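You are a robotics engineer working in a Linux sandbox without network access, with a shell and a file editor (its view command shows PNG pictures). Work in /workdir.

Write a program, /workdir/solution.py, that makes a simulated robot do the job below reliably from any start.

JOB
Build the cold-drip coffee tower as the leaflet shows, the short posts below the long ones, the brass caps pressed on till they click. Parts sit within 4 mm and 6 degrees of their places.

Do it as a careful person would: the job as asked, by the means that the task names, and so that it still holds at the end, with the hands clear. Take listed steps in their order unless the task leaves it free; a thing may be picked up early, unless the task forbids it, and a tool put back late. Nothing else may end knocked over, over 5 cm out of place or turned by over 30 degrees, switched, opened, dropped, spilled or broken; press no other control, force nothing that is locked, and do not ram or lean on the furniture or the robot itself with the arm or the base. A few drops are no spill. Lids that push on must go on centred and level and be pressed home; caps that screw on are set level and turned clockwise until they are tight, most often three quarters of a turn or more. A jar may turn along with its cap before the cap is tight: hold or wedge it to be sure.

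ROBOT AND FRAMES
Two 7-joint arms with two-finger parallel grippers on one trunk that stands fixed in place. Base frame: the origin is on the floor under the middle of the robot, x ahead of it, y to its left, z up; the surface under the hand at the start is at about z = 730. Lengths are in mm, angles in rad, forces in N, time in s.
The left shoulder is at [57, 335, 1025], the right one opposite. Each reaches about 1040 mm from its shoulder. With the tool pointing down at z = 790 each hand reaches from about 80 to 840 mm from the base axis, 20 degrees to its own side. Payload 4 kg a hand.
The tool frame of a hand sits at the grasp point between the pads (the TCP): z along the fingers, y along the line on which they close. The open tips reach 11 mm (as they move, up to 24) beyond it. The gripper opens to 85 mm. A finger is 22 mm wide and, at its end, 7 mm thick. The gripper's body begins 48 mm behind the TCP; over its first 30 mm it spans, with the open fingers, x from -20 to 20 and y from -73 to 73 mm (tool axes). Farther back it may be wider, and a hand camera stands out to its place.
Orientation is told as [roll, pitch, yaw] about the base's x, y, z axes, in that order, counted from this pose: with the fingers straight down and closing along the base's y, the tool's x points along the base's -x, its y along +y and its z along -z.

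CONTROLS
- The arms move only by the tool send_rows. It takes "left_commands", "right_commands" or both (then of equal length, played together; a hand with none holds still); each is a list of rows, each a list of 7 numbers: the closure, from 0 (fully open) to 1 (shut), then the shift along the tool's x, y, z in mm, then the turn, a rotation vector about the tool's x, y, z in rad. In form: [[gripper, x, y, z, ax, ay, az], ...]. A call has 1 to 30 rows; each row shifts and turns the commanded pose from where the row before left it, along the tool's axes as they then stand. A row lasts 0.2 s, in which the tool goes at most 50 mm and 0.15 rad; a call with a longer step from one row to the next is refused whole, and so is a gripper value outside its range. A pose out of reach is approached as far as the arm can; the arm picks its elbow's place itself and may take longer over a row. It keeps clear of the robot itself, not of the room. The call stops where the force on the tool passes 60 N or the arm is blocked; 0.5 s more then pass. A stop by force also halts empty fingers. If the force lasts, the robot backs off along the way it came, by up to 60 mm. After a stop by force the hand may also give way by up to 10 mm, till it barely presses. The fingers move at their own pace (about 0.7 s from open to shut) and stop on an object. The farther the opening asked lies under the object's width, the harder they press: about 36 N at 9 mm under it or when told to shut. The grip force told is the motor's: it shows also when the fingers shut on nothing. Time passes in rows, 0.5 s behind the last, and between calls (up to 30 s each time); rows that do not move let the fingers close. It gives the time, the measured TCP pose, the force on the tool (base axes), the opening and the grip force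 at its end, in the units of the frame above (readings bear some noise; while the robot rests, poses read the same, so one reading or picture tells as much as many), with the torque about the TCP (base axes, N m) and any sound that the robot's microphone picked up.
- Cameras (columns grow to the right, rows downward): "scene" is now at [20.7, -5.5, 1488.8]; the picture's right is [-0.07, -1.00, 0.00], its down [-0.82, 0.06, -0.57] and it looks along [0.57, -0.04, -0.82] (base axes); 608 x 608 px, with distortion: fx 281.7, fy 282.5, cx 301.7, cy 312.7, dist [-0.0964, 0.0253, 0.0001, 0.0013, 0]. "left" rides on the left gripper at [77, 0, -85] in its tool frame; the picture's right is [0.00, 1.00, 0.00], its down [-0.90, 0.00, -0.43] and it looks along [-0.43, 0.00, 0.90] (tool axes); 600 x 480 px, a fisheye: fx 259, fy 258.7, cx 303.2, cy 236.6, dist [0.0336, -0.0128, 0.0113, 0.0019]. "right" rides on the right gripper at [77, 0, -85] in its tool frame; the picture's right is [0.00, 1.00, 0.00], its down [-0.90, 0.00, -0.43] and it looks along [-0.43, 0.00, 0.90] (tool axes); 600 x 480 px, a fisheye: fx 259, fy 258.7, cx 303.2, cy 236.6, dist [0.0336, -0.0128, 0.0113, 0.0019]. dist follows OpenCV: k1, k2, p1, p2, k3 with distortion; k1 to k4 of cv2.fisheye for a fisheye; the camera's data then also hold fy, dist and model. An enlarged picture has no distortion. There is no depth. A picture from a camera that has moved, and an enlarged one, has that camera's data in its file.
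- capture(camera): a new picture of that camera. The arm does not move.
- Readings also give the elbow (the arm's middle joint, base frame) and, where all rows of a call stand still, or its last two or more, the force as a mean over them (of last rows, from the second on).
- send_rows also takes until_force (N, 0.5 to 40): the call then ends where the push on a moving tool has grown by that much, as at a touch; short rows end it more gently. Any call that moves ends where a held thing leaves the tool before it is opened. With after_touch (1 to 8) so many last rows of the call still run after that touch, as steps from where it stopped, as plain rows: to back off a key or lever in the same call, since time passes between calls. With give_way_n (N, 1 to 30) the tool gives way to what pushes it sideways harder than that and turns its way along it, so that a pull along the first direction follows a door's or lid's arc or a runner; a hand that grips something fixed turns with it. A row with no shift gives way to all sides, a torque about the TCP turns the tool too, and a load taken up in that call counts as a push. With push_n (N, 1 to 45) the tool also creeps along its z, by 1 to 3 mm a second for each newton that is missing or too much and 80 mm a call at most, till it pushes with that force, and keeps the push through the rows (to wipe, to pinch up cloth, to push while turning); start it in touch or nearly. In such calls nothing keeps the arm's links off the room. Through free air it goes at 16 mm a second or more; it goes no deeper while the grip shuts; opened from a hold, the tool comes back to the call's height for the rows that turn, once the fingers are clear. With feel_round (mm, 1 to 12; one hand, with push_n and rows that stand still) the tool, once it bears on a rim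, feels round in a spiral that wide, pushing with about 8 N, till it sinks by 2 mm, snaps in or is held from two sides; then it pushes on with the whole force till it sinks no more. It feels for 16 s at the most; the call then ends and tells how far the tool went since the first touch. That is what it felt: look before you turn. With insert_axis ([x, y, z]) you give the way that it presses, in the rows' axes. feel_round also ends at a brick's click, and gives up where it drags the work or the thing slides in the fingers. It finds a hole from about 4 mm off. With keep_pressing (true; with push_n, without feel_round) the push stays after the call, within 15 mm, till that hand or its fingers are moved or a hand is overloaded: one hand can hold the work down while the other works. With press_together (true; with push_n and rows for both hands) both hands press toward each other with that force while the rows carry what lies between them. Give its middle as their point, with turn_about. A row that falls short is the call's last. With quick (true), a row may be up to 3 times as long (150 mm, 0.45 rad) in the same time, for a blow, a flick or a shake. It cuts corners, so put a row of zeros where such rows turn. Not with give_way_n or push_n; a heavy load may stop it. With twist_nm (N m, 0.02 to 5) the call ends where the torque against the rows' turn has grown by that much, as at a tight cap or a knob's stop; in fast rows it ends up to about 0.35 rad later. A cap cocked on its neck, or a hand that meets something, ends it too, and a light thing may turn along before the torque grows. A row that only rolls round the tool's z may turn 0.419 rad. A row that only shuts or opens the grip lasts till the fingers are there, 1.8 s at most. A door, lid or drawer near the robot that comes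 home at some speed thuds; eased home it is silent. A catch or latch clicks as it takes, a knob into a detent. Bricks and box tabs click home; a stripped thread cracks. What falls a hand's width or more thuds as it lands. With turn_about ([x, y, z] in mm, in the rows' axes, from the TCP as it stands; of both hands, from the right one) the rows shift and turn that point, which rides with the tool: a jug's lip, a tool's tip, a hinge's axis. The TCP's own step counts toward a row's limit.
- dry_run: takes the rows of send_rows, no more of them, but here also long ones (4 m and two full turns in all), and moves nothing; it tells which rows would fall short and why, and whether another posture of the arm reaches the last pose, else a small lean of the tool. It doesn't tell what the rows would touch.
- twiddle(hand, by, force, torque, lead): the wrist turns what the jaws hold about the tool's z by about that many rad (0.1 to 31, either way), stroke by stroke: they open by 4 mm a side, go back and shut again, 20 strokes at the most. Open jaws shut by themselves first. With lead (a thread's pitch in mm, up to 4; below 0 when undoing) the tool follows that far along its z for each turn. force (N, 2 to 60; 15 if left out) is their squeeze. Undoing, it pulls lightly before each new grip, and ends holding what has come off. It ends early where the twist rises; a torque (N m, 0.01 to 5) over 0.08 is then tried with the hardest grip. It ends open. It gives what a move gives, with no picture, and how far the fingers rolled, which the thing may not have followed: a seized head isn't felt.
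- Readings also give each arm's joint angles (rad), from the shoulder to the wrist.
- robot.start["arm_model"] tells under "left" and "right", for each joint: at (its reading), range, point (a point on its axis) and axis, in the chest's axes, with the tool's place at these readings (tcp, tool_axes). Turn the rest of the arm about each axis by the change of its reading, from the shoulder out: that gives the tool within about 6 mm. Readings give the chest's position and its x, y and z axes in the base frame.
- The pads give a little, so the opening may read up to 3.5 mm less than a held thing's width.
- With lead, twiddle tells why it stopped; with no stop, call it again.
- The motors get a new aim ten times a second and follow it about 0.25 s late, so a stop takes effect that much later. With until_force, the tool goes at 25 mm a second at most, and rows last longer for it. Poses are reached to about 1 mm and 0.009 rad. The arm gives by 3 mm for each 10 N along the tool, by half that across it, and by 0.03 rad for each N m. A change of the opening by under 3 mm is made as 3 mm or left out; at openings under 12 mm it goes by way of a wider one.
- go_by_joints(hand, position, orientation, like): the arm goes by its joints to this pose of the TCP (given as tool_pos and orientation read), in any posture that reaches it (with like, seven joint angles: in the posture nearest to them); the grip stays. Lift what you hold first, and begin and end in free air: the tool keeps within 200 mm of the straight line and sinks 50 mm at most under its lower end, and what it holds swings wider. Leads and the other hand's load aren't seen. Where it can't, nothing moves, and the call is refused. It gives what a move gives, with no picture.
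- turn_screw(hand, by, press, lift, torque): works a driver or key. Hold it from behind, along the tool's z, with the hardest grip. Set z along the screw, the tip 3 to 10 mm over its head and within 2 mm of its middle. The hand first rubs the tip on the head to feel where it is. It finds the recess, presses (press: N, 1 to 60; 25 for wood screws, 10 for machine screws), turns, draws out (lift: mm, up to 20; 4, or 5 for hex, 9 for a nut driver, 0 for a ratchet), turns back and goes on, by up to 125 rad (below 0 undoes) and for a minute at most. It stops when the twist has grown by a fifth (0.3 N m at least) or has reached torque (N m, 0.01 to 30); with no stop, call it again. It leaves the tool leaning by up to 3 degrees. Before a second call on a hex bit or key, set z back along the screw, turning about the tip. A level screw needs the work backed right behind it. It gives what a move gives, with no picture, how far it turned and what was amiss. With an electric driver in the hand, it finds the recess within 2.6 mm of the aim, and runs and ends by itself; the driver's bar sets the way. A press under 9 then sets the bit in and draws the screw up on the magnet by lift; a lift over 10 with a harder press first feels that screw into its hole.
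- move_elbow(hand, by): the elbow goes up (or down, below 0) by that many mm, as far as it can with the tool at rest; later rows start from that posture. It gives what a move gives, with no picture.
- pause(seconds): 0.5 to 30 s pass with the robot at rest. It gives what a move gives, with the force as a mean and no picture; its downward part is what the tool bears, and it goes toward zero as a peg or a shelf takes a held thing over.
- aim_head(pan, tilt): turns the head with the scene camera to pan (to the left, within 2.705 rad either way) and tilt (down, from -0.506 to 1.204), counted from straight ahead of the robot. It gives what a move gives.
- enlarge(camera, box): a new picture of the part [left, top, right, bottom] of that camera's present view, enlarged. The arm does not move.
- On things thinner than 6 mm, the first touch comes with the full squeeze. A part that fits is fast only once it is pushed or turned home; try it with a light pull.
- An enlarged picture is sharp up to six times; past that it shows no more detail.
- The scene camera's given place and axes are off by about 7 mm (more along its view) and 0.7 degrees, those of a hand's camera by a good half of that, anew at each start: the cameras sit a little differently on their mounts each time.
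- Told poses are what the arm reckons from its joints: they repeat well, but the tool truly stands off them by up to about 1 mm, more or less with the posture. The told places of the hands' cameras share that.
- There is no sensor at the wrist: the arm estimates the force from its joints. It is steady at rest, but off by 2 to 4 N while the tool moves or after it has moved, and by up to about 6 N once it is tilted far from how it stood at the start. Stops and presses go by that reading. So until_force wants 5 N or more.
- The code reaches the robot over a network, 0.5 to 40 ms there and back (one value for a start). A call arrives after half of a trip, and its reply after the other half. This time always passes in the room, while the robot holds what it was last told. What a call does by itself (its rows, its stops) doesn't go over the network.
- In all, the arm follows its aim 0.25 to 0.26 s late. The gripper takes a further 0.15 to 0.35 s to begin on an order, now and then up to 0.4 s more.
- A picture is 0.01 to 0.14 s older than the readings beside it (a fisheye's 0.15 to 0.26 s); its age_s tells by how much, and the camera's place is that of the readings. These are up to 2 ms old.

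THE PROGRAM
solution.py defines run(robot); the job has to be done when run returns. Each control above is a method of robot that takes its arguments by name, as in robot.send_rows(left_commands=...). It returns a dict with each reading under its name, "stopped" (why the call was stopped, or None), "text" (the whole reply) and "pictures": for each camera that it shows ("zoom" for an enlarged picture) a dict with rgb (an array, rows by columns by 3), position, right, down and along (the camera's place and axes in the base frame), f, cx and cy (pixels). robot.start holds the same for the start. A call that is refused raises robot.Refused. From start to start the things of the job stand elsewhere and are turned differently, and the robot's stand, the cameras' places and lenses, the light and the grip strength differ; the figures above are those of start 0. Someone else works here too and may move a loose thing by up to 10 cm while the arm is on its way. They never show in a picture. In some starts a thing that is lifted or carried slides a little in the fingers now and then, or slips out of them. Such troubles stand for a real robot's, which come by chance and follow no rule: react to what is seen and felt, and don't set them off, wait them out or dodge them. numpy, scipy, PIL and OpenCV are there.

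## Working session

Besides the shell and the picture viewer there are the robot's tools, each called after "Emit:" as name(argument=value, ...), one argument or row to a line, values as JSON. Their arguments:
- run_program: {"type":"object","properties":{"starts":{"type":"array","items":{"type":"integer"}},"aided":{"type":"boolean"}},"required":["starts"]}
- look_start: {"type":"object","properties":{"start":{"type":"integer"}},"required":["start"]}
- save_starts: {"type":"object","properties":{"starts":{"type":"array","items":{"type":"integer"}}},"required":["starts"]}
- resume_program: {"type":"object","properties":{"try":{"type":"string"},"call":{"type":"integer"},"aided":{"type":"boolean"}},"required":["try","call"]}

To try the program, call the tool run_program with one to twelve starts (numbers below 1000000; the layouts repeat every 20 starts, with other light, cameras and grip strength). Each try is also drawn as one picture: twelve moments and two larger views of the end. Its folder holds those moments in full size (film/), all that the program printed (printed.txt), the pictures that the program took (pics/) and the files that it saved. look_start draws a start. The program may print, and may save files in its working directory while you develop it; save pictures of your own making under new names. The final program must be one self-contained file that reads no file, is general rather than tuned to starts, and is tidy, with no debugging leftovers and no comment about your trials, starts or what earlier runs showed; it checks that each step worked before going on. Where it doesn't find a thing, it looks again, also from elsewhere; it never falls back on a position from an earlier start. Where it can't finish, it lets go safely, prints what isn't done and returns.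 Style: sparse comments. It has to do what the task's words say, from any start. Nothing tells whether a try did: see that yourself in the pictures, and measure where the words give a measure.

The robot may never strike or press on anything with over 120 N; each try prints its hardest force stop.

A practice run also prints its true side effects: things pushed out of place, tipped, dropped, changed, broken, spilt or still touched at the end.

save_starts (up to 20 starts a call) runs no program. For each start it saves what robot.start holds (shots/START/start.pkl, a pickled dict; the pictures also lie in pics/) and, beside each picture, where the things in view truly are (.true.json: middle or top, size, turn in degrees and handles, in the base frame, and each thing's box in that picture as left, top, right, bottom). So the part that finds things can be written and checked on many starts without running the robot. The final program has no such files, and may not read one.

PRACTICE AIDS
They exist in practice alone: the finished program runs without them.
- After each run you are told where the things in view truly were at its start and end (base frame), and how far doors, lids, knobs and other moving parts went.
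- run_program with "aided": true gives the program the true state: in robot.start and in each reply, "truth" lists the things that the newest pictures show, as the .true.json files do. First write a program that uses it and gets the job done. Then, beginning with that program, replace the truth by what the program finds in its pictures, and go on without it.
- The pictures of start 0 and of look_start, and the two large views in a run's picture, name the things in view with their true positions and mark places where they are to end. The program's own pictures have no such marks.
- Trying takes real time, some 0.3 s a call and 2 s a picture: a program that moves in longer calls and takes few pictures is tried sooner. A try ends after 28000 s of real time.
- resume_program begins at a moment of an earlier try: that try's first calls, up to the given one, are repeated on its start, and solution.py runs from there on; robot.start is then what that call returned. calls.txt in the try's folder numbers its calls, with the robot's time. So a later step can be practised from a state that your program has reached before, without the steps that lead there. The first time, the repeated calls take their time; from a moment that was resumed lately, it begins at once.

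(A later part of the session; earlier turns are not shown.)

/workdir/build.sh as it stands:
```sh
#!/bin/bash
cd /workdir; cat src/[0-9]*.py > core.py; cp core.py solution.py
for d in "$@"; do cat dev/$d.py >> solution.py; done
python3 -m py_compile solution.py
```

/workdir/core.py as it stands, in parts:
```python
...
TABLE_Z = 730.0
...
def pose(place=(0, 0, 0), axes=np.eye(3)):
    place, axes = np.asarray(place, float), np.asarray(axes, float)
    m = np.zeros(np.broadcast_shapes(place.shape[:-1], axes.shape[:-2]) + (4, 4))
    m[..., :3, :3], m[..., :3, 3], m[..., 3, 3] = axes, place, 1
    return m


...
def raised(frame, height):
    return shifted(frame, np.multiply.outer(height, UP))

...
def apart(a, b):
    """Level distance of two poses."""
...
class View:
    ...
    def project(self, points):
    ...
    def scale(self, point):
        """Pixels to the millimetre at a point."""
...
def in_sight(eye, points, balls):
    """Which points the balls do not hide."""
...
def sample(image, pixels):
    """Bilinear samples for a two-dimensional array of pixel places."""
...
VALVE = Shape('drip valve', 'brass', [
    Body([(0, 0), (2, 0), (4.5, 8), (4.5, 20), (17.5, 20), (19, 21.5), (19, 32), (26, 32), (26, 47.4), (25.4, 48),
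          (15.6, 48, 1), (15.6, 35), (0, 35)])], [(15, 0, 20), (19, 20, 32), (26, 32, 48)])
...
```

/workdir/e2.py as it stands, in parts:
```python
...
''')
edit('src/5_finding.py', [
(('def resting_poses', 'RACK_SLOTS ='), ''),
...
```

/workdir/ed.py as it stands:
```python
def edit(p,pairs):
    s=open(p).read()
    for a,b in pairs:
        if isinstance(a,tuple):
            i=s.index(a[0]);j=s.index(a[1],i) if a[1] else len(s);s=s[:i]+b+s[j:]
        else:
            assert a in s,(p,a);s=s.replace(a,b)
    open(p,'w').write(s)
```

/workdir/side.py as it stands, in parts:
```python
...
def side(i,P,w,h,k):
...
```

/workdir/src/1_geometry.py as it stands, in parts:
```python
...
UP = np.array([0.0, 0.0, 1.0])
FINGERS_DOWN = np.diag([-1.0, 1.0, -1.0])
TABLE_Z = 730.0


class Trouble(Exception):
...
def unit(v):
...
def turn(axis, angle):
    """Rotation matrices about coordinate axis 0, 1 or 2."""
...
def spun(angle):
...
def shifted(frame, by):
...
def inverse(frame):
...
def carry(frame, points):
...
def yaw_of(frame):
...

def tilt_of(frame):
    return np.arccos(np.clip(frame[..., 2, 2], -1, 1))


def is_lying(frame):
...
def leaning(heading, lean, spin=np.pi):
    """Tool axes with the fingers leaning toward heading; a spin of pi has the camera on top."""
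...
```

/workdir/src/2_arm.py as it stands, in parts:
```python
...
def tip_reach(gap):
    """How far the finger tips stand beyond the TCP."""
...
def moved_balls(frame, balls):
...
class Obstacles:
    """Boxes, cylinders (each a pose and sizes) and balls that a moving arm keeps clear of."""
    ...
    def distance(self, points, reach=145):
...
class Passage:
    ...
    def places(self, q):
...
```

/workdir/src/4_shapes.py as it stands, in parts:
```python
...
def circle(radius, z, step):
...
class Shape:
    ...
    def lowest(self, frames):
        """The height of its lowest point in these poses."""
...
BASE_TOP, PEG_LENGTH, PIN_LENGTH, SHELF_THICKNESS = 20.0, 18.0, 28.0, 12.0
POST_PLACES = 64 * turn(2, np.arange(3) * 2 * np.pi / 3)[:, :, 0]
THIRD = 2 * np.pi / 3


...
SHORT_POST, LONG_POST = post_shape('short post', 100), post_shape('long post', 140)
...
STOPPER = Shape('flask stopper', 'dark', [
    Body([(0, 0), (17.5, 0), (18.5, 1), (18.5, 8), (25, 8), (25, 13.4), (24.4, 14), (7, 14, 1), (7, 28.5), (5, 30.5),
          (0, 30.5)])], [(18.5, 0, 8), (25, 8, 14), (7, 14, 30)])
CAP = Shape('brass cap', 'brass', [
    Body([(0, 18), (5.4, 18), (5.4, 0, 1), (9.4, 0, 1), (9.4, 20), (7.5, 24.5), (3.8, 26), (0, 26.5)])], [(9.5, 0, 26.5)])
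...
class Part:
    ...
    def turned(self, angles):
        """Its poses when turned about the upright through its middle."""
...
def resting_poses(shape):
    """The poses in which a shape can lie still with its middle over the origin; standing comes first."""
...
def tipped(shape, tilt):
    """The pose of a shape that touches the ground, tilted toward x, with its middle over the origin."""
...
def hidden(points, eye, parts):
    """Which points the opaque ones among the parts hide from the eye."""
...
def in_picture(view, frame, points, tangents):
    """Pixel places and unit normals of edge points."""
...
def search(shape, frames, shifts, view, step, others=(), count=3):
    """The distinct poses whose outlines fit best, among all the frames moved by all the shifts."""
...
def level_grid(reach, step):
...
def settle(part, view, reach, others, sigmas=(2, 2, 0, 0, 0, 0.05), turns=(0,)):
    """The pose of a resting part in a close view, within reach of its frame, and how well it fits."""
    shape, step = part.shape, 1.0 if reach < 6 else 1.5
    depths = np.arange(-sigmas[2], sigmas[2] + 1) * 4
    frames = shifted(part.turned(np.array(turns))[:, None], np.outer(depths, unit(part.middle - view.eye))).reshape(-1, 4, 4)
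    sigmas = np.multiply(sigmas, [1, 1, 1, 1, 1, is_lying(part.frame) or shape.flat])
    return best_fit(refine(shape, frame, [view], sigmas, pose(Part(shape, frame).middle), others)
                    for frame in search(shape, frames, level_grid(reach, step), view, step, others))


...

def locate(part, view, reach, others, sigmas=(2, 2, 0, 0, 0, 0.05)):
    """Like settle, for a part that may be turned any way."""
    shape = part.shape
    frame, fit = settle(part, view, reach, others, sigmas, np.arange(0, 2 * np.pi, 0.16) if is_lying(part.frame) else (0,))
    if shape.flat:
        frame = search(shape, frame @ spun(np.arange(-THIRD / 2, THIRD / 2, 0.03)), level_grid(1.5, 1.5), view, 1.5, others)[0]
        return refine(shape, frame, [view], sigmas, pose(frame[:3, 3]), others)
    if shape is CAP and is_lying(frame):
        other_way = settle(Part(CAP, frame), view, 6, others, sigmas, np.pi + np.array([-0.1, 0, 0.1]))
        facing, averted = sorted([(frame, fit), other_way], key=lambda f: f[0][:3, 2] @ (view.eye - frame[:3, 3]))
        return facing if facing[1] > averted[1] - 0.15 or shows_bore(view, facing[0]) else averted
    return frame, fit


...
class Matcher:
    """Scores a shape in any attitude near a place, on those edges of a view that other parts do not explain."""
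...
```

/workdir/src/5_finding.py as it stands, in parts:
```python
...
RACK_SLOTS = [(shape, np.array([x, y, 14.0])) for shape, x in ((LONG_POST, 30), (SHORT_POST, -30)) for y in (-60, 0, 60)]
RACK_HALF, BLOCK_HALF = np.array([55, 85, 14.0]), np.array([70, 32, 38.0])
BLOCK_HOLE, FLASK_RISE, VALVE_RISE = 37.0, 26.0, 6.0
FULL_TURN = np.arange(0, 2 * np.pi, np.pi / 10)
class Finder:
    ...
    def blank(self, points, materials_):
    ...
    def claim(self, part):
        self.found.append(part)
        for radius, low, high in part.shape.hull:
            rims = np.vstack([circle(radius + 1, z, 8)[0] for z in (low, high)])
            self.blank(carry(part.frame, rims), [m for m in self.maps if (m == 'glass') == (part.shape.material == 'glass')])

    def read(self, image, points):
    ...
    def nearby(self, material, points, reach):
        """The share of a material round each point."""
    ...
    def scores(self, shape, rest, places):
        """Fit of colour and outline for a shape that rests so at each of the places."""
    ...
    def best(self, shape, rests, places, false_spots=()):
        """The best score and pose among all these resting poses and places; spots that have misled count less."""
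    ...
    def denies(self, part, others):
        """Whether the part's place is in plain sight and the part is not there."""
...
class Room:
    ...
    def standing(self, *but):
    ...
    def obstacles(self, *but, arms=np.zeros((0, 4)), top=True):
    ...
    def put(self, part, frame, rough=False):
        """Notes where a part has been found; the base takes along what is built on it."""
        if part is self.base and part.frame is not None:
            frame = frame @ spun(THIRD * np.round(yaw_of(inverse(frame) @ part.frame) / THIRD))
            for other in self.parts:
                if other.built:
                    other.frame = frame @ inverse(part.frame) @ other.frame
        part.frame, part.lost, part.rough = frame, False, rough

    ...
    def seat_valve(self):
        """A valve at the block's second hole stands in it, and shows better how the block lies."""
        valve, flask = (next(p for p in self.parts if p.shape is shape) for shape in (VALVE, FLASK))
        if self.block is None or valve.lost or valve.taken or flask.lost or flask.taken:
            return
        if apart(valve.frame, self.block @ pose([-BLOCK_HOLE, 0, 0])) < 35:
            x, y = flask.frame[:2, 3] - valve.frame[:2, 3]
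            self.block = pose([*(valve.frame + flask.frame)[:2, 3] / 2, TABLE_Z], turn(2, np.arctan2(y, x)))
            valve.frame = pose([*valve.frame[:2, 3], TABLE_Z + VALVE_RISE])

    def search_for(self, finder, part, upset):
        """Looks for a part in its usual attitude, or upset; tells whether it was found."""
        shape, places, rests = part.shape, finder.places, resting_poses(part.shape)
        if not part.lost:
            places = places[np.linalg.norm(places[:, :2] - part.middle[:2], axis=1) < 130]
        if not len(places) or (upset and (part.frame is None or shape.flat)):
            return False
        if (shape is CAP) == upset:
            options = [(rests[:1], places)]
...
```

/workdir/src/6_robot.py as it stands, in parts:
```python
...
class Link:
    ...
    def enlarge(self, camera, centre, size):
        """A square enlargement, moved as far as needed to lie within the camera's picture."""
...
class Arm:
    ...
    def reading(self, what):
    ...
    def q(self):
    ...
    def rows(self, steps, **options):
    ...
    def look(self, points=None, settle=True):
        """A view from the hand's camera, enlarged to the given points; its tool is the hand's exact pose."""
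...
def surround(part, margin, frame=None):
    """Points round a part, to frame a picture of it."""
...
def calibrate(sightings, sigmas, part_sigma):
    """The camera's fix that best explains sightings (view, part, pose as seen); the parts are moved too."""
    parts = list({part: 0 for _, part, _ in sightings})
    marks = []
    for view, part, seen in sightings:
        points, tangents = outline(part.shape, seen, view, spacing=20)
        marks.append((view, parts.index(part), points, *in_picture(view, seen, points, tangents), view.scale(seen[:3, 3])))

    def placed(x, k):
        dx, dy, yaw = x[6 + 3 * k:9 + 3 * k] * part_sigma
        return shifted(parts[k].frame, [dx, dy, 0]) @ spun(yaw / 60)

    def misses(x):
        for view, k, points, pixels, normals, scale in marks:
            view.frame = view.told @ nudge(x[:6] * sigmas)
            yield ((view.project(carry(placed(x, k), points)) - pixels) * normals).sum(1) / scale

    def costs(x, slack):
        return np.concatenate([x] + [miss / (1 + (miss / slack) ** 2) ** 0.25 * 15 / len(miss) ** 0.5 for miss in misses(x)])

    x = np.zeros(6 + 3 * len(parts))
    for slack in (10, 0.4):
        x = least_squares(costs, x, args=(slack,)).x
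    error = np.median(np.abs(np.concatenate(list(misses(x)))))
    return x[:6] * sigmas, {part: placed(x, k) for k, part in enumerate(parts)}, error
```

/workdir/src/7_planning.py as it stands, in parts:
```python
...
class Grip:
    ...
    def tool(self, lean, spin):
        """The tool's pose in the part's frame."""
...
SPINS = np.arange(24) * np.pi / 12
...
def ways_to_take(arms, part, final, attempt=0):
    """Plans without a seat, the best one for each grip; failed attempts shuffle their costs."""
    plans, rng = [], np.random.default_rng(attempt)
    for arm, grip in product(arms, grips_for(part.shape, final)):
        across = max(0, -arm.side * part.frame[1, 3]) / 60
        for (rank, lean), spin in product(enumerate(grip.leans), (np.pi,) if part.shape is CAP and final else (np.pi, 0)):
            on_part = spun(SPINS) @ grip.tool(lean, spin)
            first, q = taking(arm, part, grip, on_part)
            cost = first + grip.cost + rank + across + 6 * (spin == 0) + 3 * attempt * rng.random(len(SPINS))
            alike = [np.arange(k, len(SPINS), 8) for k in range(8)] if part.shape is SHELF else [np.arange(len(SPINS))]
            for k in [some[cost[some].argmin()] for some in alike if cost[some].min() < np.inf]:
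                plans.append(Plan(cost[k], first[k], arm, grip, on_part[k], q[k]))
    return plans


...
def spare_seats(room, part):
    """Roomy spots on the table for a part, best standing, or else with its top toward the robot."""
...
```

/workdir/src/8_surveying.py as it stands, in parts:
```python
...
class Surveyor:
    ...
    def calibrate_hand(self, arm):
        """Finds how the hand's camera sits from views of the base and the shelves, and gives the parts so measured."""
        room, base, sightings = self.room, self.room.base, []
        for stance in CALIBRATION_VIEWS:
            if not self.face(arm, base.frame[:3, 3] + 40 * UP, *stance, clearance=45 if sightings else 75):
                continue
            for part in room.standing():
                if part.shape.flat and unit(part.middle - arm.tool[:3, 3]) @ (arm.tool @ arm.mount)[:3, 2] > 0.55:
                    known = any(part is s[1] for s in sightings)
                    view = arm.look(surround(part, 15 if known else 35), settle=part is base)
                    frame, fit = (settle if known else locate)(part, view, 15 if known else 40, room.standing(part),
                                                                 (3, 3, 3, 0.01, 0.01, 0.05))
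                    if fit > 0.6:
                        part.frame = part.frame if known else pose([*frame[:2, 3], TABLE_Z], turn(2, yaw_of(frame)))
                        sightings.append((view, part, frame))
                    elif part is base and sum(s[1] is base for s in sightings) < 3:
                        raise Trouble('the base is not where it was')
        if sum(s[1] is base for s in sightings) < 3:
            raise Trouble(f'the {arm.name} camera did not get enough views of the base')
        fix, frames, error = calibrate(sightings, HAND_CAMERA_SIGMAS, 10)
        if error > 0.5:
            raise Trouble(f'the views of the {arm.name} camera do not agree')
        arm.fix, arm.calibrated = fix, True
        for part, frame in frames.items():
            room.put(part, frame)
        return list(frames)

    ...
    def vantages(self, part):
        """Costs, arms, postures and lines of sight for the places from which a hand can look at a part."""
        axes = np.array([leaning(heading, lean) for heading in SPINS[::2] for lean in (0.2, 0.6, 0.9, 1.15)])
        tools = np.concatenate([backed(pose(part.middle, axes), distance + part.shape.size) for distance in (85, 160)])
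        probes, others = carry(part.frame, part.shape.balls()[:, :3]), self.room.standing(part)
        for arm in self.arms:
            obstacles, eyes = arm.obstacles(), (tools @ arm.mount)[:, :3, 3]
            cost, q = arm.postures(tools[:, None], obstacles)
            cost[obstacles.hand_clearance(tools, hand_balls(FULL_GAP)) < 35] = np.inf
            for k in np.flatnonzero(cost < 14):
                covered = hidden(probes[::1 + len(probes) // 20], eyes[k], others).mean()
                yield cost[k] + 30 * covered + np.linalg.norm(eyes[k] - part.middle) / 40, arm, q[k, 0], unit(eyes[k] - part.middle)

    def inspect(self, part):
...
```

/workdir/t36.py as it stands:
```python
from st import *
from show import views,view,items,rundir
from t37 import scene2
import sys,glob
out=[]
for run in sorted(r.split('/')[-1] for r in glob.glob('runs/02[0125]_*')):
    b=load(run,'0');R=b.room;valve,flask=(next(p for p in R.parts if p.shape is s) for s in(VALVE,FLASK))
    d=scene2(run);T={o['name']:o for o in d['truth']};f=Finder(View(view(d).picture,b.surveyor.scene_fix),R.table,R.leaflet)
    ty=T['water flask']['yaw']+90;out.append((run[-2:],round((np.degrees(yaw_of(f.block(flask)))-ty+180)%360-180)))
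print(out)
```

```bash
cd /workdir && python3 - <<'EOF'
from ed import edit
edit('src/5_finding.py',[
(('''        """A valve at the block's second hole stands in it, and''',"    def search_for("),
'''        """A valve that shows at the block's second hole stands in it."""
        valve = next(p for p in self.parts if p.shape is VALVE)
        if self.block is not None and not valve.lost and not valve.taken \\
                and apart(valve.frame, self.block @ pose([-BLOCK_HOLE, 0, 0])) < 35:
            valve.frame = raised(valve.frame, TABLE_Z + VALVE_RISE - valve.frame[2, 3])

'''),
])
EOF
./build.sh; awk 'length>124{print FILENAME":"FNR": "$0}' src/*.py; for f in src/*.py; do tail -c 30 $f | od -c | tail -3 | head -2 | tr -d '\n' | tail -c 50; echo " $f"; done
```

```text
src/2_arm.py:220:         some += 0.7 * rng.random((120, 1)) * (start + rng.random((120, 1)) * (goal - start) - some) + rng.normal(0, 0.06, some.shape)
src/4_shapes.py:307:                 rows.append(np.c_[misses, clear / (1 + 0.15 * scale) ** 2, np.full(len(points), max(0.4 * reach * scale, 0.5)),
src/4_shapes.py:352:     frames = shifted(part.turned(np.array(turns))[:, None], np.outer(depths, unit(part.middle - view.eye))).reshape(-1, 4, 4)
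src/4_shapes.py:360:     bore, rim = (np.median(sample(view.image, view.project(carry(frame, circle(r, 0, 1)[0]))[None])[..., 1]) for r in (3, 7.5))
src/4_shapes.py:369:         frame = search(shape, frame @ spun(np.arange(-THIRD / 2, THIRD / 2, 0.03)), level_grid(1.5, 1.5), view, 1.5, others)[0]
src/4_shapes.py:428:     matchers, spine = [Matcher(shape, part.middle, view, others) for view in views], np.outer([0.2, 0.5, 0.8], UP * shape.height)
src/4_shapes.py:432:         free = (shape.lowest(frames) > TABLE_Z - 2 - spread) & (obstacles.distance(carry(frames, spine), 10).min(1) > -spread)
src/5_finding.py:96:             wedge = [(x, y, z) for y in np.linspace(10 - wide, wide - 10, 9) for x, z in ((8 - deep, 0), (0, high), (deep - 8, 0))]
src/5_finding.py:108:             self.blank(carry(part.frame, rims), [m for m in self.maps if (m == 'glass') == (part.shape.material == 'glass')])
src/5_finding.py:158:         return self.best(part.shape, [shifted(part.frame, -middle)], middle + level_grid(7.5, 2.5))[0] < 0.8 * part.shape.telling
src/5_finding.py:168:             found.append((total.max() / len(slots), self.table @ pose(self.grid.reshape(-1, 3)[total.argmax()], turn(2, yaw))))
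src/5_finding.py:208:         boxes += [box for box in (self.leaflet, (self.rack, RACK_HALF), (self.block, BLOCK_HALF)) if box and box[0] is not None]
src/5_finding.py:217:         tops = [carry(p.frame, disc + UP * (BASE_TOP if p is self.base else SHELF_THICKNESS)) for p in self.standing() if p.shape.flat]
src/5_finding.py:252:             return not part.held and not part.built and (part.lost or (recheck and finder.denies(part, self.standing(part))))
src/5_finding.py:295:                 options.append(([pose(UP * FLASK_RISE)], places[finder.nearby('pale', places + UP * BLOCK_HALF[2], 40) > 0.15]))
src/5_finding.py:297:                 options.append((rests[:1], carry(self.rack, np.vstack([slot + level_grid(2.5, 2.5) for _, slot in RACK_SLOTS]))))
src/5_finding.py:307:             frame = search(shape, frame @ spun(np.arange(0, THIRD, 0.04)), level_grid(3, 1.5), finder.view, 1.5, finder.found)[0]
src/6_robot.py:49:         return pose(self.reading('tool_pos'), Rotation.from_euler('xyz', self.reading('orientation')).as_matrix() @ FINGERS_DOWN)
src/6_robot.py:165:             picture = self.link.enlarge(self.name, (pixels.min(0) + pixels.max(0)) / 2, max(np.ptp(pixels, axis=0).max(), 100))
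src/6_robot.py:197:         return np.concatenate([x] + [miss / (1 + (miss / slack) ** 2) ** 0.25 * 15 / len(miss) ** 0.5 for miss in misses(x)])
src/7_planning.py:50:     solid, tools = Obstacles(cylinders=[(pose(), *c) for c in shape.hull]), np.array([grip.tool(lean, spin) for spin in (0, np.pi)])
src/7_planning.py:114:     tips = np.array([(x, y, tip_reach(grip.width)) for x in (-11, 11) for y in (-grip.opening / 2 - 6, grip.opening / 2 + 6)])
src/7_planning.py:172:     spots = carry(frame, np.array([(x, y, 0) for x in np.arange(80 - deep, -40, 20) for y in np.arange(130 - wide, wide - 80, 20)]))
src/7_planning.py:178:     rests = resting_poses(part.shape)[part.shape is CAP:] + ([tipped(part.shape, 1.45)] if part.shape in (VALVE, STOPPER) else [])
src/8_surveying.py:124:         """Searches for a lost part; where no view shows it plainly, looks closely where it fell and at the likeliest spot."""
src/8_surveying.py:149:                 yield cost[k] + 30 * covered + np.linalg.norm(eyes[k] - part.middle) / 40, arm, q[k, 0], unit(eyes[k] - part.middle)
src/8_surveying.py:158:             return cost + 1.5 * np.abs(posture - arm.q).max() + sum(60 * max(0, 0.8 - np.linalg.norm(sight - s)) for s in sights)
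src/9_building.py:144:             view = arm.look(np.vstack([surround(part, 6, arm.tool @ arm.hold), *[seat.mouth + d for d in level_grid(20, 20)]]))
src/9_building.py:225:         tools = np.array([pose(seat.frame[:3, 3] * [1, 1, 0], leaning(heading, lean, spin)) for seat in spare_seats(self.room, part)
src/9_building.py:226:                           for heading in SPINS[::2] for lean in (0, 0.4, 0.8, 1.1) for spin in (np.pi, 0)]).reshape(-1, 4, 4)
 n   (   2   ,       s   p   i   n   )  \n  \n  \n src/1_geometry.py
 b   )       /       2   ,       b   )  \n  \n  \n src/2_arm.py
 g   ,       g   ]   ,       -   1   )  \n  \n  \n src/3_seeing.py
 s   e       0   )   ,       f   i   t  \n  \n  \n src/4_shapes.py
 e   t   u   r   n       T   r   u   e  \n  \n  \n src/5_finding.py
 r   t   s   )   }   ,       e   r   r   o   r  \n src/6_robot.py
 ,       p   o   s   t   u   r   e   )  \n  \n  \n src/7_planning.py
 e       i   t       w   a   s   '   )  \n  \n  \n src/8_surveying.py
 t   a   n   d   _   c   l   e   a   r   (   )  \n src/9_building.py
```

```bash
cd /workdir && awk 'length>120 && length<=124{print FILENAME":"FNR": "$0}' src/*.py
```

```text
src/4_shapes.py:82:         return {'glass': 0.18, 'brass': 0.45, 'white': 0.37, 'pale': 0.35}.get(self.material, 0.28 if self.flat else 0.42)
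src/4_shapes.py:157:     Body([(0, 18), (5.4, 18), (5.4, 0, 1), (9.4, 0, 1), (9.4, 20), (7.5, 24.5), (3.8, 26), (0, 26.5)])], [(9.5, 0, 26.5)])
src/4_shapes.py:367:     frame, fit = settle(part, view, reach, others, sigmas, np.arange(0, 2 * np.pi, 0.16) if is_lying(part.frame) else (0,))
src/4_shapes.py:442:         if len(chosen) < 5 and all(np.linalg.norm(middle - m) + size * np.linalg.norm(axis - a) > 10 for m, a in chosen):
src/5_finding.py:76: RACK_SLOTS = [(shape, np.array([x, y, 14.0])) for shape, x in ((LONG_POST, 30), (SHORT_POST, -30)) for y in (-60, 0, 60)]
src/5_finding.py:155:         if not framed or clear < max(0.7 * whole, 8) or not in_sight(self.view.eye, part.middle[None], self.view.balls)[0]:
src/5_finding.py:173:         frames = pose([*flask.frame[:2, 3], TABLE_Z], turn(2, np.arange(0, 2 * np.pi, 0.03))) @ pose([-BLOCK_HOLE, 0, 0])
src/5_finding.py:210:         pegs = [] if self.base.frame is None else [self.base.frame @ pose(place + BASE_TOP * UP) for place in POST_PLACES]
src/5_finding.py:299:             options = [([spun(yaw) @ rest for rest in rests[1:] for yaw in (FULL_TURN if is_lying(rest) else [0])], places)]
src/6_robot.py:175:     rims = [circle(r + margin, z, 30)[0] for r, low, high in part.shape.hull for z in (low - margin / 2, high + margin / 2)]
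src/6_robot.py:185:         marks.append((view, parts.index(part), points, *in_picture(view, seen, points, tangents), view.scale(seen[:3, 3])))
src/7_planning.py:143:         for (rank, lean), spin in product(enumerate(grip.leans), (np.pi,) if part.shape is CAP and final else (np.pi, 0)):
src/7_planning.py:228:     seen = np.array([in_sight((tool @ arm.mount)[:3, 3], seat.mouth, moved_balls(tool, balls)).mean() for tool in tools])
src/8_surveying.py:16:                 sightings.append((view, part, seen @ spun(THIRD * np.round(yaw_of(inverse(seen) @ part.frame) / THIRD))))
src/9_building.py:60:             gripped = inverse(view.tool) @ settle(part, view, 3, [], (1.5, 1.5, 0, 0.005, 0.005, 0.03), (-0.04, 0, 0.04))[0]
src/9_building.py:74:         """Takes a part for its seat, unless it is on it; if need be, moves a neighbour or turns the part round first."""
src/9_building.py:134:         """Holds the part just over its seat; gives the pose that it is to reach and by how much the arm misses its aim."""
```

```bash
cd /workdir && cp -r src old/src8 && python3 - <<'EOF'
from ed import edit
edit('src/1_geometry.py',[
("def tilt_of(frame):",'''def turned_like(frame, other):
    """Of the three poses of a plate that look alike, the one nearest to another."""
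    return frame @ spun(THIRD * np.round(yaw_of(inverse(frame) @ other) / THIRD))


def tilt_of(frame):'''),
("TABLE_Z = 730.0\n","TABLE_Z = 730.0\nTHIRD = 2 * np.pi / 3\n"),
])
edit('src/2_arm.py',[
("""        some += 0.7 * rng.random((120, 1)) * (start + rng.random((120, 1)) * (goal - start) - some) + rng.normal(0, 0.06, some.shape)
""","""        pull, blend = 0.7 * rng.random((120, 1)), start + rng.random((120, 1)) * (goal - start)
        some += pull * (blend - some) + rng.normal(0, 0.06, some.shape)
"""),
])
edit('src/4_shapes.py',[
("""POST_PLACES = 64 * turn(2, np.arange(3) * 2 * np.pi / 3)[:, :, 0]
THIRD = 2 * np.pi / 3
""","""POST_PLACES = 64 * turn(2, np.arange(3) * THIRD)[:, :, 0]
"""),
("""        return {'glass': 0.18, 'brass': 0.45, 'white': 0.37, 'pale': 0.35}.get(self.material, 0.28 if self.flat else 0.42)
""","""        scores = {'glass': 0.18, 'brass': 0.45, 'white': 0.37, 'pale': 0.35, 'dark': 0.28 if self.flat else 0.42}
        return scores[self.material]
"""),
("(3.8, 26), (0, 26.5)])], [(9.5, 0, 26.5)])","(3.8, 26), (0, 26.5)])],\n    [(9.5, 0, 26.5)])"),
("""                rows.append(np.c_[misses, clear / (1 + 0.15 * scale) ** 2, np.full(len(points), max(0.4 * reach * scale, 0.5)),
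                                  ((view.project(carry(trials, points)) - pixels) * normals).sum(-1).T / 0.01])
""","""                slack = np.full(len(points), max(0.4 * reach * scale, 0.5))
                slopes = ((view.project(carry(trials, points)) - pixels) * normals).sum(-1).T / 0.01
                rows.append(np.c_[misses, clear / (1 + 0.15 * scale) ** 2, slack, slopes])
"""),
("""    depths = np.arange(-sigmas[2], sigmas[2] + 1) * 4
    frames = shifted(part.turned(np.array(turns))[:, None], np.outer(depths, unit(part.middle - view.eye))).reshape(-1, 4, 4)
""","""    depths = np.outer(np.arange(-sigmas[2], sigmas[2] + 1) * 4, unit(part.middle - view.eye))
    frames = shifted(part.turned(np.array(turns))[:, None], depths).reshape(-1, 4, 4)
"""),
("""    bore, rim = (np.median(sample(view.image, view.project(carry(frame, circle(r, 0, 1)[0]))[None])[..., 1]) for r in (3, 7.5))
""","""    rings = (view.project(carry(frame, circle(radius, 0, 1)[0])) for radius in (3, 7.5))
    bore, rim = (np.median(sample(view.image, ring[None])[..., 1]) for ring in rings)
"""),
("def locate(part,",'''def match_posts(shape, frame, view, reach, others):
    """A plate's pose, turned so that its three post places fit the view."""
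    frames = frame @ spun(np.arange(-THIRD / 2, THIRD / 2, 0.03))
    return search(shape, frames, level_grid(reach, 1.5), view, 1.5, others)[0]


def locate(part,'''),
("""    shape = part.shape
    frame, fit = settle(part, view, reach, others, sigmas, np.arange(0, 2 * np.pi, 0.16) if is_lying(part.frame) else (0,))
""","""    shape, turns = part.shape, np.arange(0, 2 * np.pi, 0.16) if is_lying(part.frame) else (0,)
    frame, fit = settle(part, view, reach, others, sigmas, turns)
"""),
("""        frame = search(shape, frame @ spun(np.arange(-THIRD / 2, THIRD / 2, 0.03)), level_grid(1.5, 1.5), view, 1.5, others)[0]
""","""        frame = match_posts(shape, frame, view, 1.5, others)
"""),
("""    matchers, spine = [Matcher(shape, part.middle, view, others) for view in views], np.outer([0.2, 0.5, 0.8], UP * shape.height)
""","""    matchers = [Matcher(shape, part.middle, view, others) for view in views]
    spine = np.outer([0.2, 0.5, 0.8], UP * shape.height)
"""),
("""        free = (shape.lowest(frames) > TABLE_Z - 2 - spread) & (obstacles.distance(carry(frames, spine), 10).min(1) > -spread)
""","""        free = np.minimum(shape.lowest(frames) - TABLE_Z + 2, obstacles.distance(carry(frames, spine), 10).min(1)) > -spread
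""".replace("        free = np.minimum(shape.lowest(frames) - TABLE_Z + 2, obstacles.distance(carry(frames, spine), 10).min(1)) > -spread\n",
"        room = obstacles.distance(carry(frames, spine), 10).min(1)\n        free = np.minimum(shape.lowest(frames) - TABLE_Z + 2, room) > -spread\n")),
("""        if len(chosen) < 5 and all(np.linalg.norm(middle - m) + size * np.linalg.norm(axis - a) > 10 for m, a in chosen):
""","""        distinct = all(np.linalg.norm(middle - m) + size * np.linalg.norm(axis - a) > 10 for m, a in chosen)
        if distinct and len(chosen) < 5:
"""),
])
edit('src/5_finding.py',[
("""RACK_SLOTS = [(shape, np.array([x, y, 14.0])) for shape, x in ((LONG_POST, 30), (SHORT_POST, -30)) for y in (-60, 0, 60)]
""","""RACK_SLOTS = [(shape, np.array([x, y, 14.0]))
              for shape, x in ((LONG_POST, 30), (SHORT_POST, -30)) for y in (-60, 0, 60)]
"""),
("""            wedge = [(x, y, z) for y in np.linspace(10 - wide, wide - 10, 9) for x, z in ((8 - deep, 0), (0, high), (deep - 8, 0))]
""","""            wedge = [(x, y, z) for y in np.linspace(10 - wide, wide - 10, 9)
                     for x, z in ((8 - deep, 0), (0, high), (deep - 8, 0))]
"""),
("""        for radius, low, high in part.shape.hull:
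            rims = np.vstack([circle(radius + 1, z, 8)[0] for z in (low, high)])
            self.blank(carry(part.frame, rims), [m for m in self.maps if (m == 'glass') == (part.shape.material == 'glass')])
""","""        covered = [name for name in self.maps if (name == 'glass') == (part.shape.material == 'glass')]
        for radius, low, high in part.shape.hull:
            rims = np.vstack([circle(radius + 1, z, 8)[0] for z in (low, high)])
            self.blank(carry(part.frame, rims), covered)
"""),
("""        if not framed or clear < max(0.7 * whole, 8) or not in_sight(self.view.eye, part.middle[None], self.view.balls)[0]:
            return False
        middle = part.middle * [1, 1, 0]
        return self.best(part.shape, [shifted(part.frame, -middle)], middle + level_grid(7.5, 2.5))[0] < 0.8 * part.shape.telling
""","""        past_fingers = in_sight(self.view.eye, part.middle[None], self.view.balls)[0]
        if not framed or not past_fingers or clear < max(0.7 * whole, 8):
            return False
        middle = part.middle * [1, 1, 0]
        score, _ = self.best(part.shape, [shifted(part.frame, -middle)], middle + level_grid(7.5, 2.5))
        return score < 0.8 * part.shape.telling
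"""),
("""            found.append((total.max() / len(slots), self.table @ pose(self.grid.reshape(-1, 3)[total.argmax()], turn(2, yaw))))
""","""            place = self.grid.reshape(-1, 3)[total.argmax()]
            found.append((total.max() / len(slots), self.table @ pose(place, turn(2, yaw))))
"""),
("""        frames = pose([*flask.frame[:2, 3], TABLE_Z], turn(2, np.arange(0, 2 * np.pi, 0.03))) @ pose([-BLOCK_HOLE, 0, 0])
""","""        frames = pose([*flask.frame[:2, 3], TABLE_Z]) @ spun(np.arange(0, 2 * np.pi, 0.03)) @ pose([-BLOCK_HOLE, 0, 0])
"""),
("""        boxes += [box for box in (self.leaflet, (self.rack, RACK_HALF), (self.block, BLOCK_HALF)) if box and box[0] is not None]
""","""        boxes += [self.leaflet] if self.leaflet else []
        boxes += [box for box in ((self.rack, RACK_HALF), (self.block, BLOCK_HALF)) if box[0] is not None]
"""),
("""        pegs = [] if self.base.frame is None else [self.base.frame @ pose(place + BASE_TOP * UP) for place in POST_PLACES]
""","""        pegs = [] if self.base.frame is None else list(self.base.frame @ pose(POST_PLACES + BASE_TOP * UP))
"""),
("""        tops = [carry(p.frame, disc + UP * (BASE_TOP if p is self.base else SHELF_THICKNESS)) for p in self.standing() if p.shape.flat]
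""","""        tops = [carry(p.frame, disc + UP * (BASE_TOP if p is self.base else SHELF_THICKNESS))
                for p in self.standing() if p.shape.flat]
"""),
("""            frame = frame @ spun(THIRD * np.round(yaw_of(inverse(frame) @ part.frame) / THIRD))
""","""            frame = turned_like(frame, part.frame)
"""),
("""            return not part.held and not part.built and (part.lost or (recheck and finder.denies(part, self.standing(part))))
""","""            loose = not part.held and not part.built
            return loose and (part.lost or (recheck and finder.denies(part, self.standing(part))))
"""),
("""                options.append(([pose(UP * FLASK_RISE)], places[finder.nearby('pale', places + UP * BLOCK_HALF[2], 40) > 0.15]))
""","""                on_wood = finder.nearby('pale', places + UP * BLOCK_HALF[2], 40) > 0.15
                options.append(([pose(UP * FLASK_RISE)], places[on_wood]))
"""),
("""                options.append((rests[:1], carry(self.rack, np.vstack([slot + level_grid(2.5, 2.5) for _, slot in RACK_SLOTS]))))
""","""                slots = np.vstack([slot + level_grid(2.5, 2.5) for _, slot in RACK_SLOTS])
                options.append((rests[:1], carry(self.rack, slots)))
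"""),
("""            options = [([spun(yaw) @ rest for rest in rests[1:] for yaw in (FULL_TURN if is_lying(rest) else [0])], places)]
""","""            fallen = [spun(yaw) @ rest for rest in rests[1:] for yaw in (FULL_TURN if is_lying(rest) else [0])]
            options = [(fallen, places)]
"""),
("""            frame = search(shape, frame @ spun(np.arange(0, THIRD, 0.04)), level_grid(3, 1.5), finder.view, 1.5, finder.found)[0]
""","""            frame = match_posts(shape, frame, finder.view, 3, finder.found)
"""),
])
edit('src/6_robot.py',[
("""        return pose(self.reading('tool_pos'), Rotation.from_euler('xyz', self.reading('orientation')).as_matrix() @ FINGERS_DOWN)
""","""        axes = Rotation.from_euler('xyz', self.reading('orientation')).as_matrix() @ FINGERS_DOWN
        return pose(self.reading('tool_pos'), axes)
"""),
("""            picture = self.link.enlarge(self.name, (pixels.min(0) + pixels.max(0)) / 2, max(np.ptp(pixels, axis=0).max(), 100))
""","""            low, high = pixels.min(0), pixels.max(0)
            picture = self.link.enlarge(self.name, (low + high) / 2, max(*(high - low), 100))
"""),
("""    rims = [circle(r + margin, z, 30)[0] for r, low, high in part.shape.hull for z in (low - margin / 2, high + margin / 2)]
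""","""    rims = [circle(radius + margin, z, 30)[0]
            for radius, low, high in part.shape.hull for z in (low - margin / 2, high + margin / 2)]
"""),
("""        marks.append((view, parts.index(part), points, *in_picture(view, seen, points, tangents), view.scale(seen[:3, 3])))
""","""        pixels, normals = in_picture(view, seen, points, tangents)
        marks.append((view, parts.index(part), points, pixels, normals, view.scale(seen[:3, 3])))
"""),
("""        return np.concatenate([x] + [miss / (1 + (miss / slack) ** 2) ** 0.25 * 15 / len(miss) ** 0.5 for miss in misses(x)])
""","""        softened = [miss / (1 + (miss / slack) ** 2) ** 0.25 * 15 / len(miss) ** 0.5 for miss in misses(x)]
        return np.concatenate([x] + softened)
"""),
("enumerate(parts)}, error\n","enumerate(parts)}, error\n\n\n"),
])
edit('src/7_planning.py',[
("""    solid, tools = Obstacles(cylinders=[(pose(), *c) for c in shape.hull]), np.array([grip.tool(lean, spin) for spin in (0, np.pi)])
""","""    solid = Obstacles(cylinders=[(pose(), *c) for c in shape.hull])
    tools = np.array([grip.tool(lean, spin) for spin in (0, np.pi)])
"""),
("""    tips = np.array([(x, y, tip_reach(grip.width)) for x in (-11, 11) for y in (-grip.opening / 2 - 6, grip.opening / 2 + 6)])
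""","""    half = grip.opening / 2 + 6
    tips = np.array([(x, y, tip_reach(grip.width)) for x in (-11, 11) for y in (-half, half)])
"""),
("""    plans, rng = [], np.random.default_rng(attempt)
""","""    plans, rng = [], np.random.default_rng(attempt)
    spins = (np.pi,) if part.shape is CAP and final else (np.pi, 0)
"""),
("""product(enumerate(grip.leans), (np.pi,) if part.shape is CAP and final else (np.pi, 0)):""","product(enumerate(grip.leans), spins):"),
("""    spots = carry(frame, np.array([(x, y, 0) for x in np.arange(80 - deep, -40, 20) for y in np.arange(130 - wide, wide - 80, 20)]))
""","""    grid = product(np.arange(80 - deep, -40, 20), np.arange(130 - wide, wide - 80, 20), [0])
    spots = carry(frame, np.array(list(grid)))
"""),
("""    rests = resting_poses(part.shape)[part.shape is CAP:] + ([tipped(part.shape, 1.45)] if part.shape in (VALVE, STOPPER) else [])
""","""    rests = resting_poses(part.shape)[part.shape is CAP:]
    rests += [tipped(part.shape, 1.45)] if part.shape in (VALVE, STOPPER) else []
"""),
("""    seen = np.array([in_sight((tool @ arm.mount)[:3, 3], seat.mouth, moved_balls(tool, balls)).mean() for tool in tools])
""","""    eyes = (tools @ arm.mount)[:, :3, 3]
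    seen = np.array([in_sight(eye, seat.mouth, moved_balls(tool, balls)).mean() for eye, tool in zip(eyes, tools)])
"""),
])
edit('src/8_surveying.py',[
("seen @ spun(THIRD * np.round(yaw_of(inverse(seen) @ part.frame) / THIRD))","turned_like(seen, part.frame)"),
('"""Searches for a lost part; where no view shows it plainly, looks closely where it fell and at the likeliest spot."""',
 '"""Searches for a lost part; if no view shows it, looks closely where it fell and at the likeliest spot."""'),
("""                covered = hidden(probes[::1 + len(probes) // 20], eyes[k], others).mean()
                yield cost[k] + 30 * covered + np.linalg.norm(eyes[k] - part.middle) / 40, arm, q[k, 0], unit(eyes[k] - part.middle)
""","""                covered, sight = hidden(probes[::1 + len(probes) // 20], eyes[k], others).mean(), eyes[k] - part.middle
                yield cost[k] + 30 * covered + np.linalg.norm(sight) / 40, arm, q[k, 0], unit(sight)
"""),
("""            return cost + 1.5 * np.abs(posture - arm.q).max() + sum(60 * max(0, 0.8 - np.linalg.norm(sight - s)) for s in sights)
""","""            sameness = sum(max(0, 0.8 - np.linalg.norm(sight - earlier)) for earlier in sights)
            return cost + 1.5 * np.abs(posture - arm.q).max() + 60 * sameness
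"""),
("""                    frame, fit = (settle if known else locate)(part, view, 15 if known else 40, room.standing(part),
                                                                 (3, 3, 3, 0.01, 0.01, 0.05))
""","""                    measure, reach = (settle, 15) if known else (locate, 40)
                    frame, fit = measure(part, view, reach, room.standing(part), (3, 3, 3, 0.01, 0.01, 0.05))
"""),
])
edit('src/9_building.py',[
("""            gripped = inverse(view.tool) @ settle(part, view, 3, [], (1.5, 1.5, 0, 0.005, 0.005, 0.03), (-0.04, 0, 0.04))[0]
            arm.load, arm.grip, arm.hold = part, grip, gripped
""","""            gripped, _ = settle(part, view, 3, [], (1.5, 1.5, 0, 0.005, 0.005, 0.03), (-0.04, 0, 0.04))
            arm.load, arm.grip, arm.hold = part, grip, inverse(view.tool) @ gripped
"""),
('"""Takes a part for its seat, unless it is on it; if need be, moves a neighbour or turns the part round first."""',
 '"""Takes a part for its seat, unless it is on it; if need be, first moves a neighbour or turns the part."""'),
('"""Holds the part just over its seat; gives the pose that it is to reach and by how much the arm misses its aim."""',
 '"""Holds the part just over its seat; gives the pose that it is to reach and how far it is off to the side."""'),
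("""            view = arm.look(np.vstack([surround(part, 6, arm.tool @ arm.hold), *[seat.mouth + d for d in level_grid(20, 20)]]))
""","""            round_seat = [seat.mouth + shift for shift in level_grid(20, 20)]
            view = arm.look(np.vstack([surround(part, 6, arm.tool @ arm.hold), *round_seat]))
"""),
("""        tools = np.array([pose(seat.frame[:3, 3] * [1, 1, 0], leaning(heading, lean, spin)) for seat in spare_seats(self.room, part)
                          for heading in SPINS[::2] for lean in (0, 0.4, 0.8, 1.1) for spin in (np.pi, 0)]).reshape(-1, 4, 4)
""","""        axes = [leaning(*angles) for angles in product(SPINS[::2], (0, 0.4, 0.8, 1.1), (np.pi, 0))]
        spots = [seat.frame[:3, 3] * [1, 1, 0] for seat in spare_seats(self.room, part)]
        tools = np.array([pose(spot, axes) for spot in spots]).reshape(-1, 4, 4)
"""),
])
EOF
./build.sh; awk 'length>120{print FILENAME":"FNR": "$0}' src/*.py; python3 t4.py 0 4 8; python3 t36.py
```

```text
0 18 ['brass cap d3 a10', 'valve z730'] again [] 14 1
4 18 ['brass cap d9 a179', 'valve z736'] again ['drip valve'] 13 1
8 18 ['brass cap d14 a5', 'valve z736'] again ['drip valve'] 13 1
[('41', -3), ('42', -1), ('43', -2), ('44', -1), ('45', -1), ('46', -2), ('47', 0), ('48', 3), ('49', 0), ('50', -2), ('51', 1), ('52', -1), ('53', 1), ('54', 2), ('55', -2), ('56', -2), ('57', 3), ('58', -3), ('59', 0), ('60', -2), ('65', 2), ('66', -2), ('67', 0), ('68', 1), ('69', 0), ('70', -2), ('71', -1), ('72', -2)]
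```

```bash
cd /workdir && ./build.sh trace && rm -rf runs/018_*/pics runs/02[0-2]_*/pics
```

```text
(no output)
```

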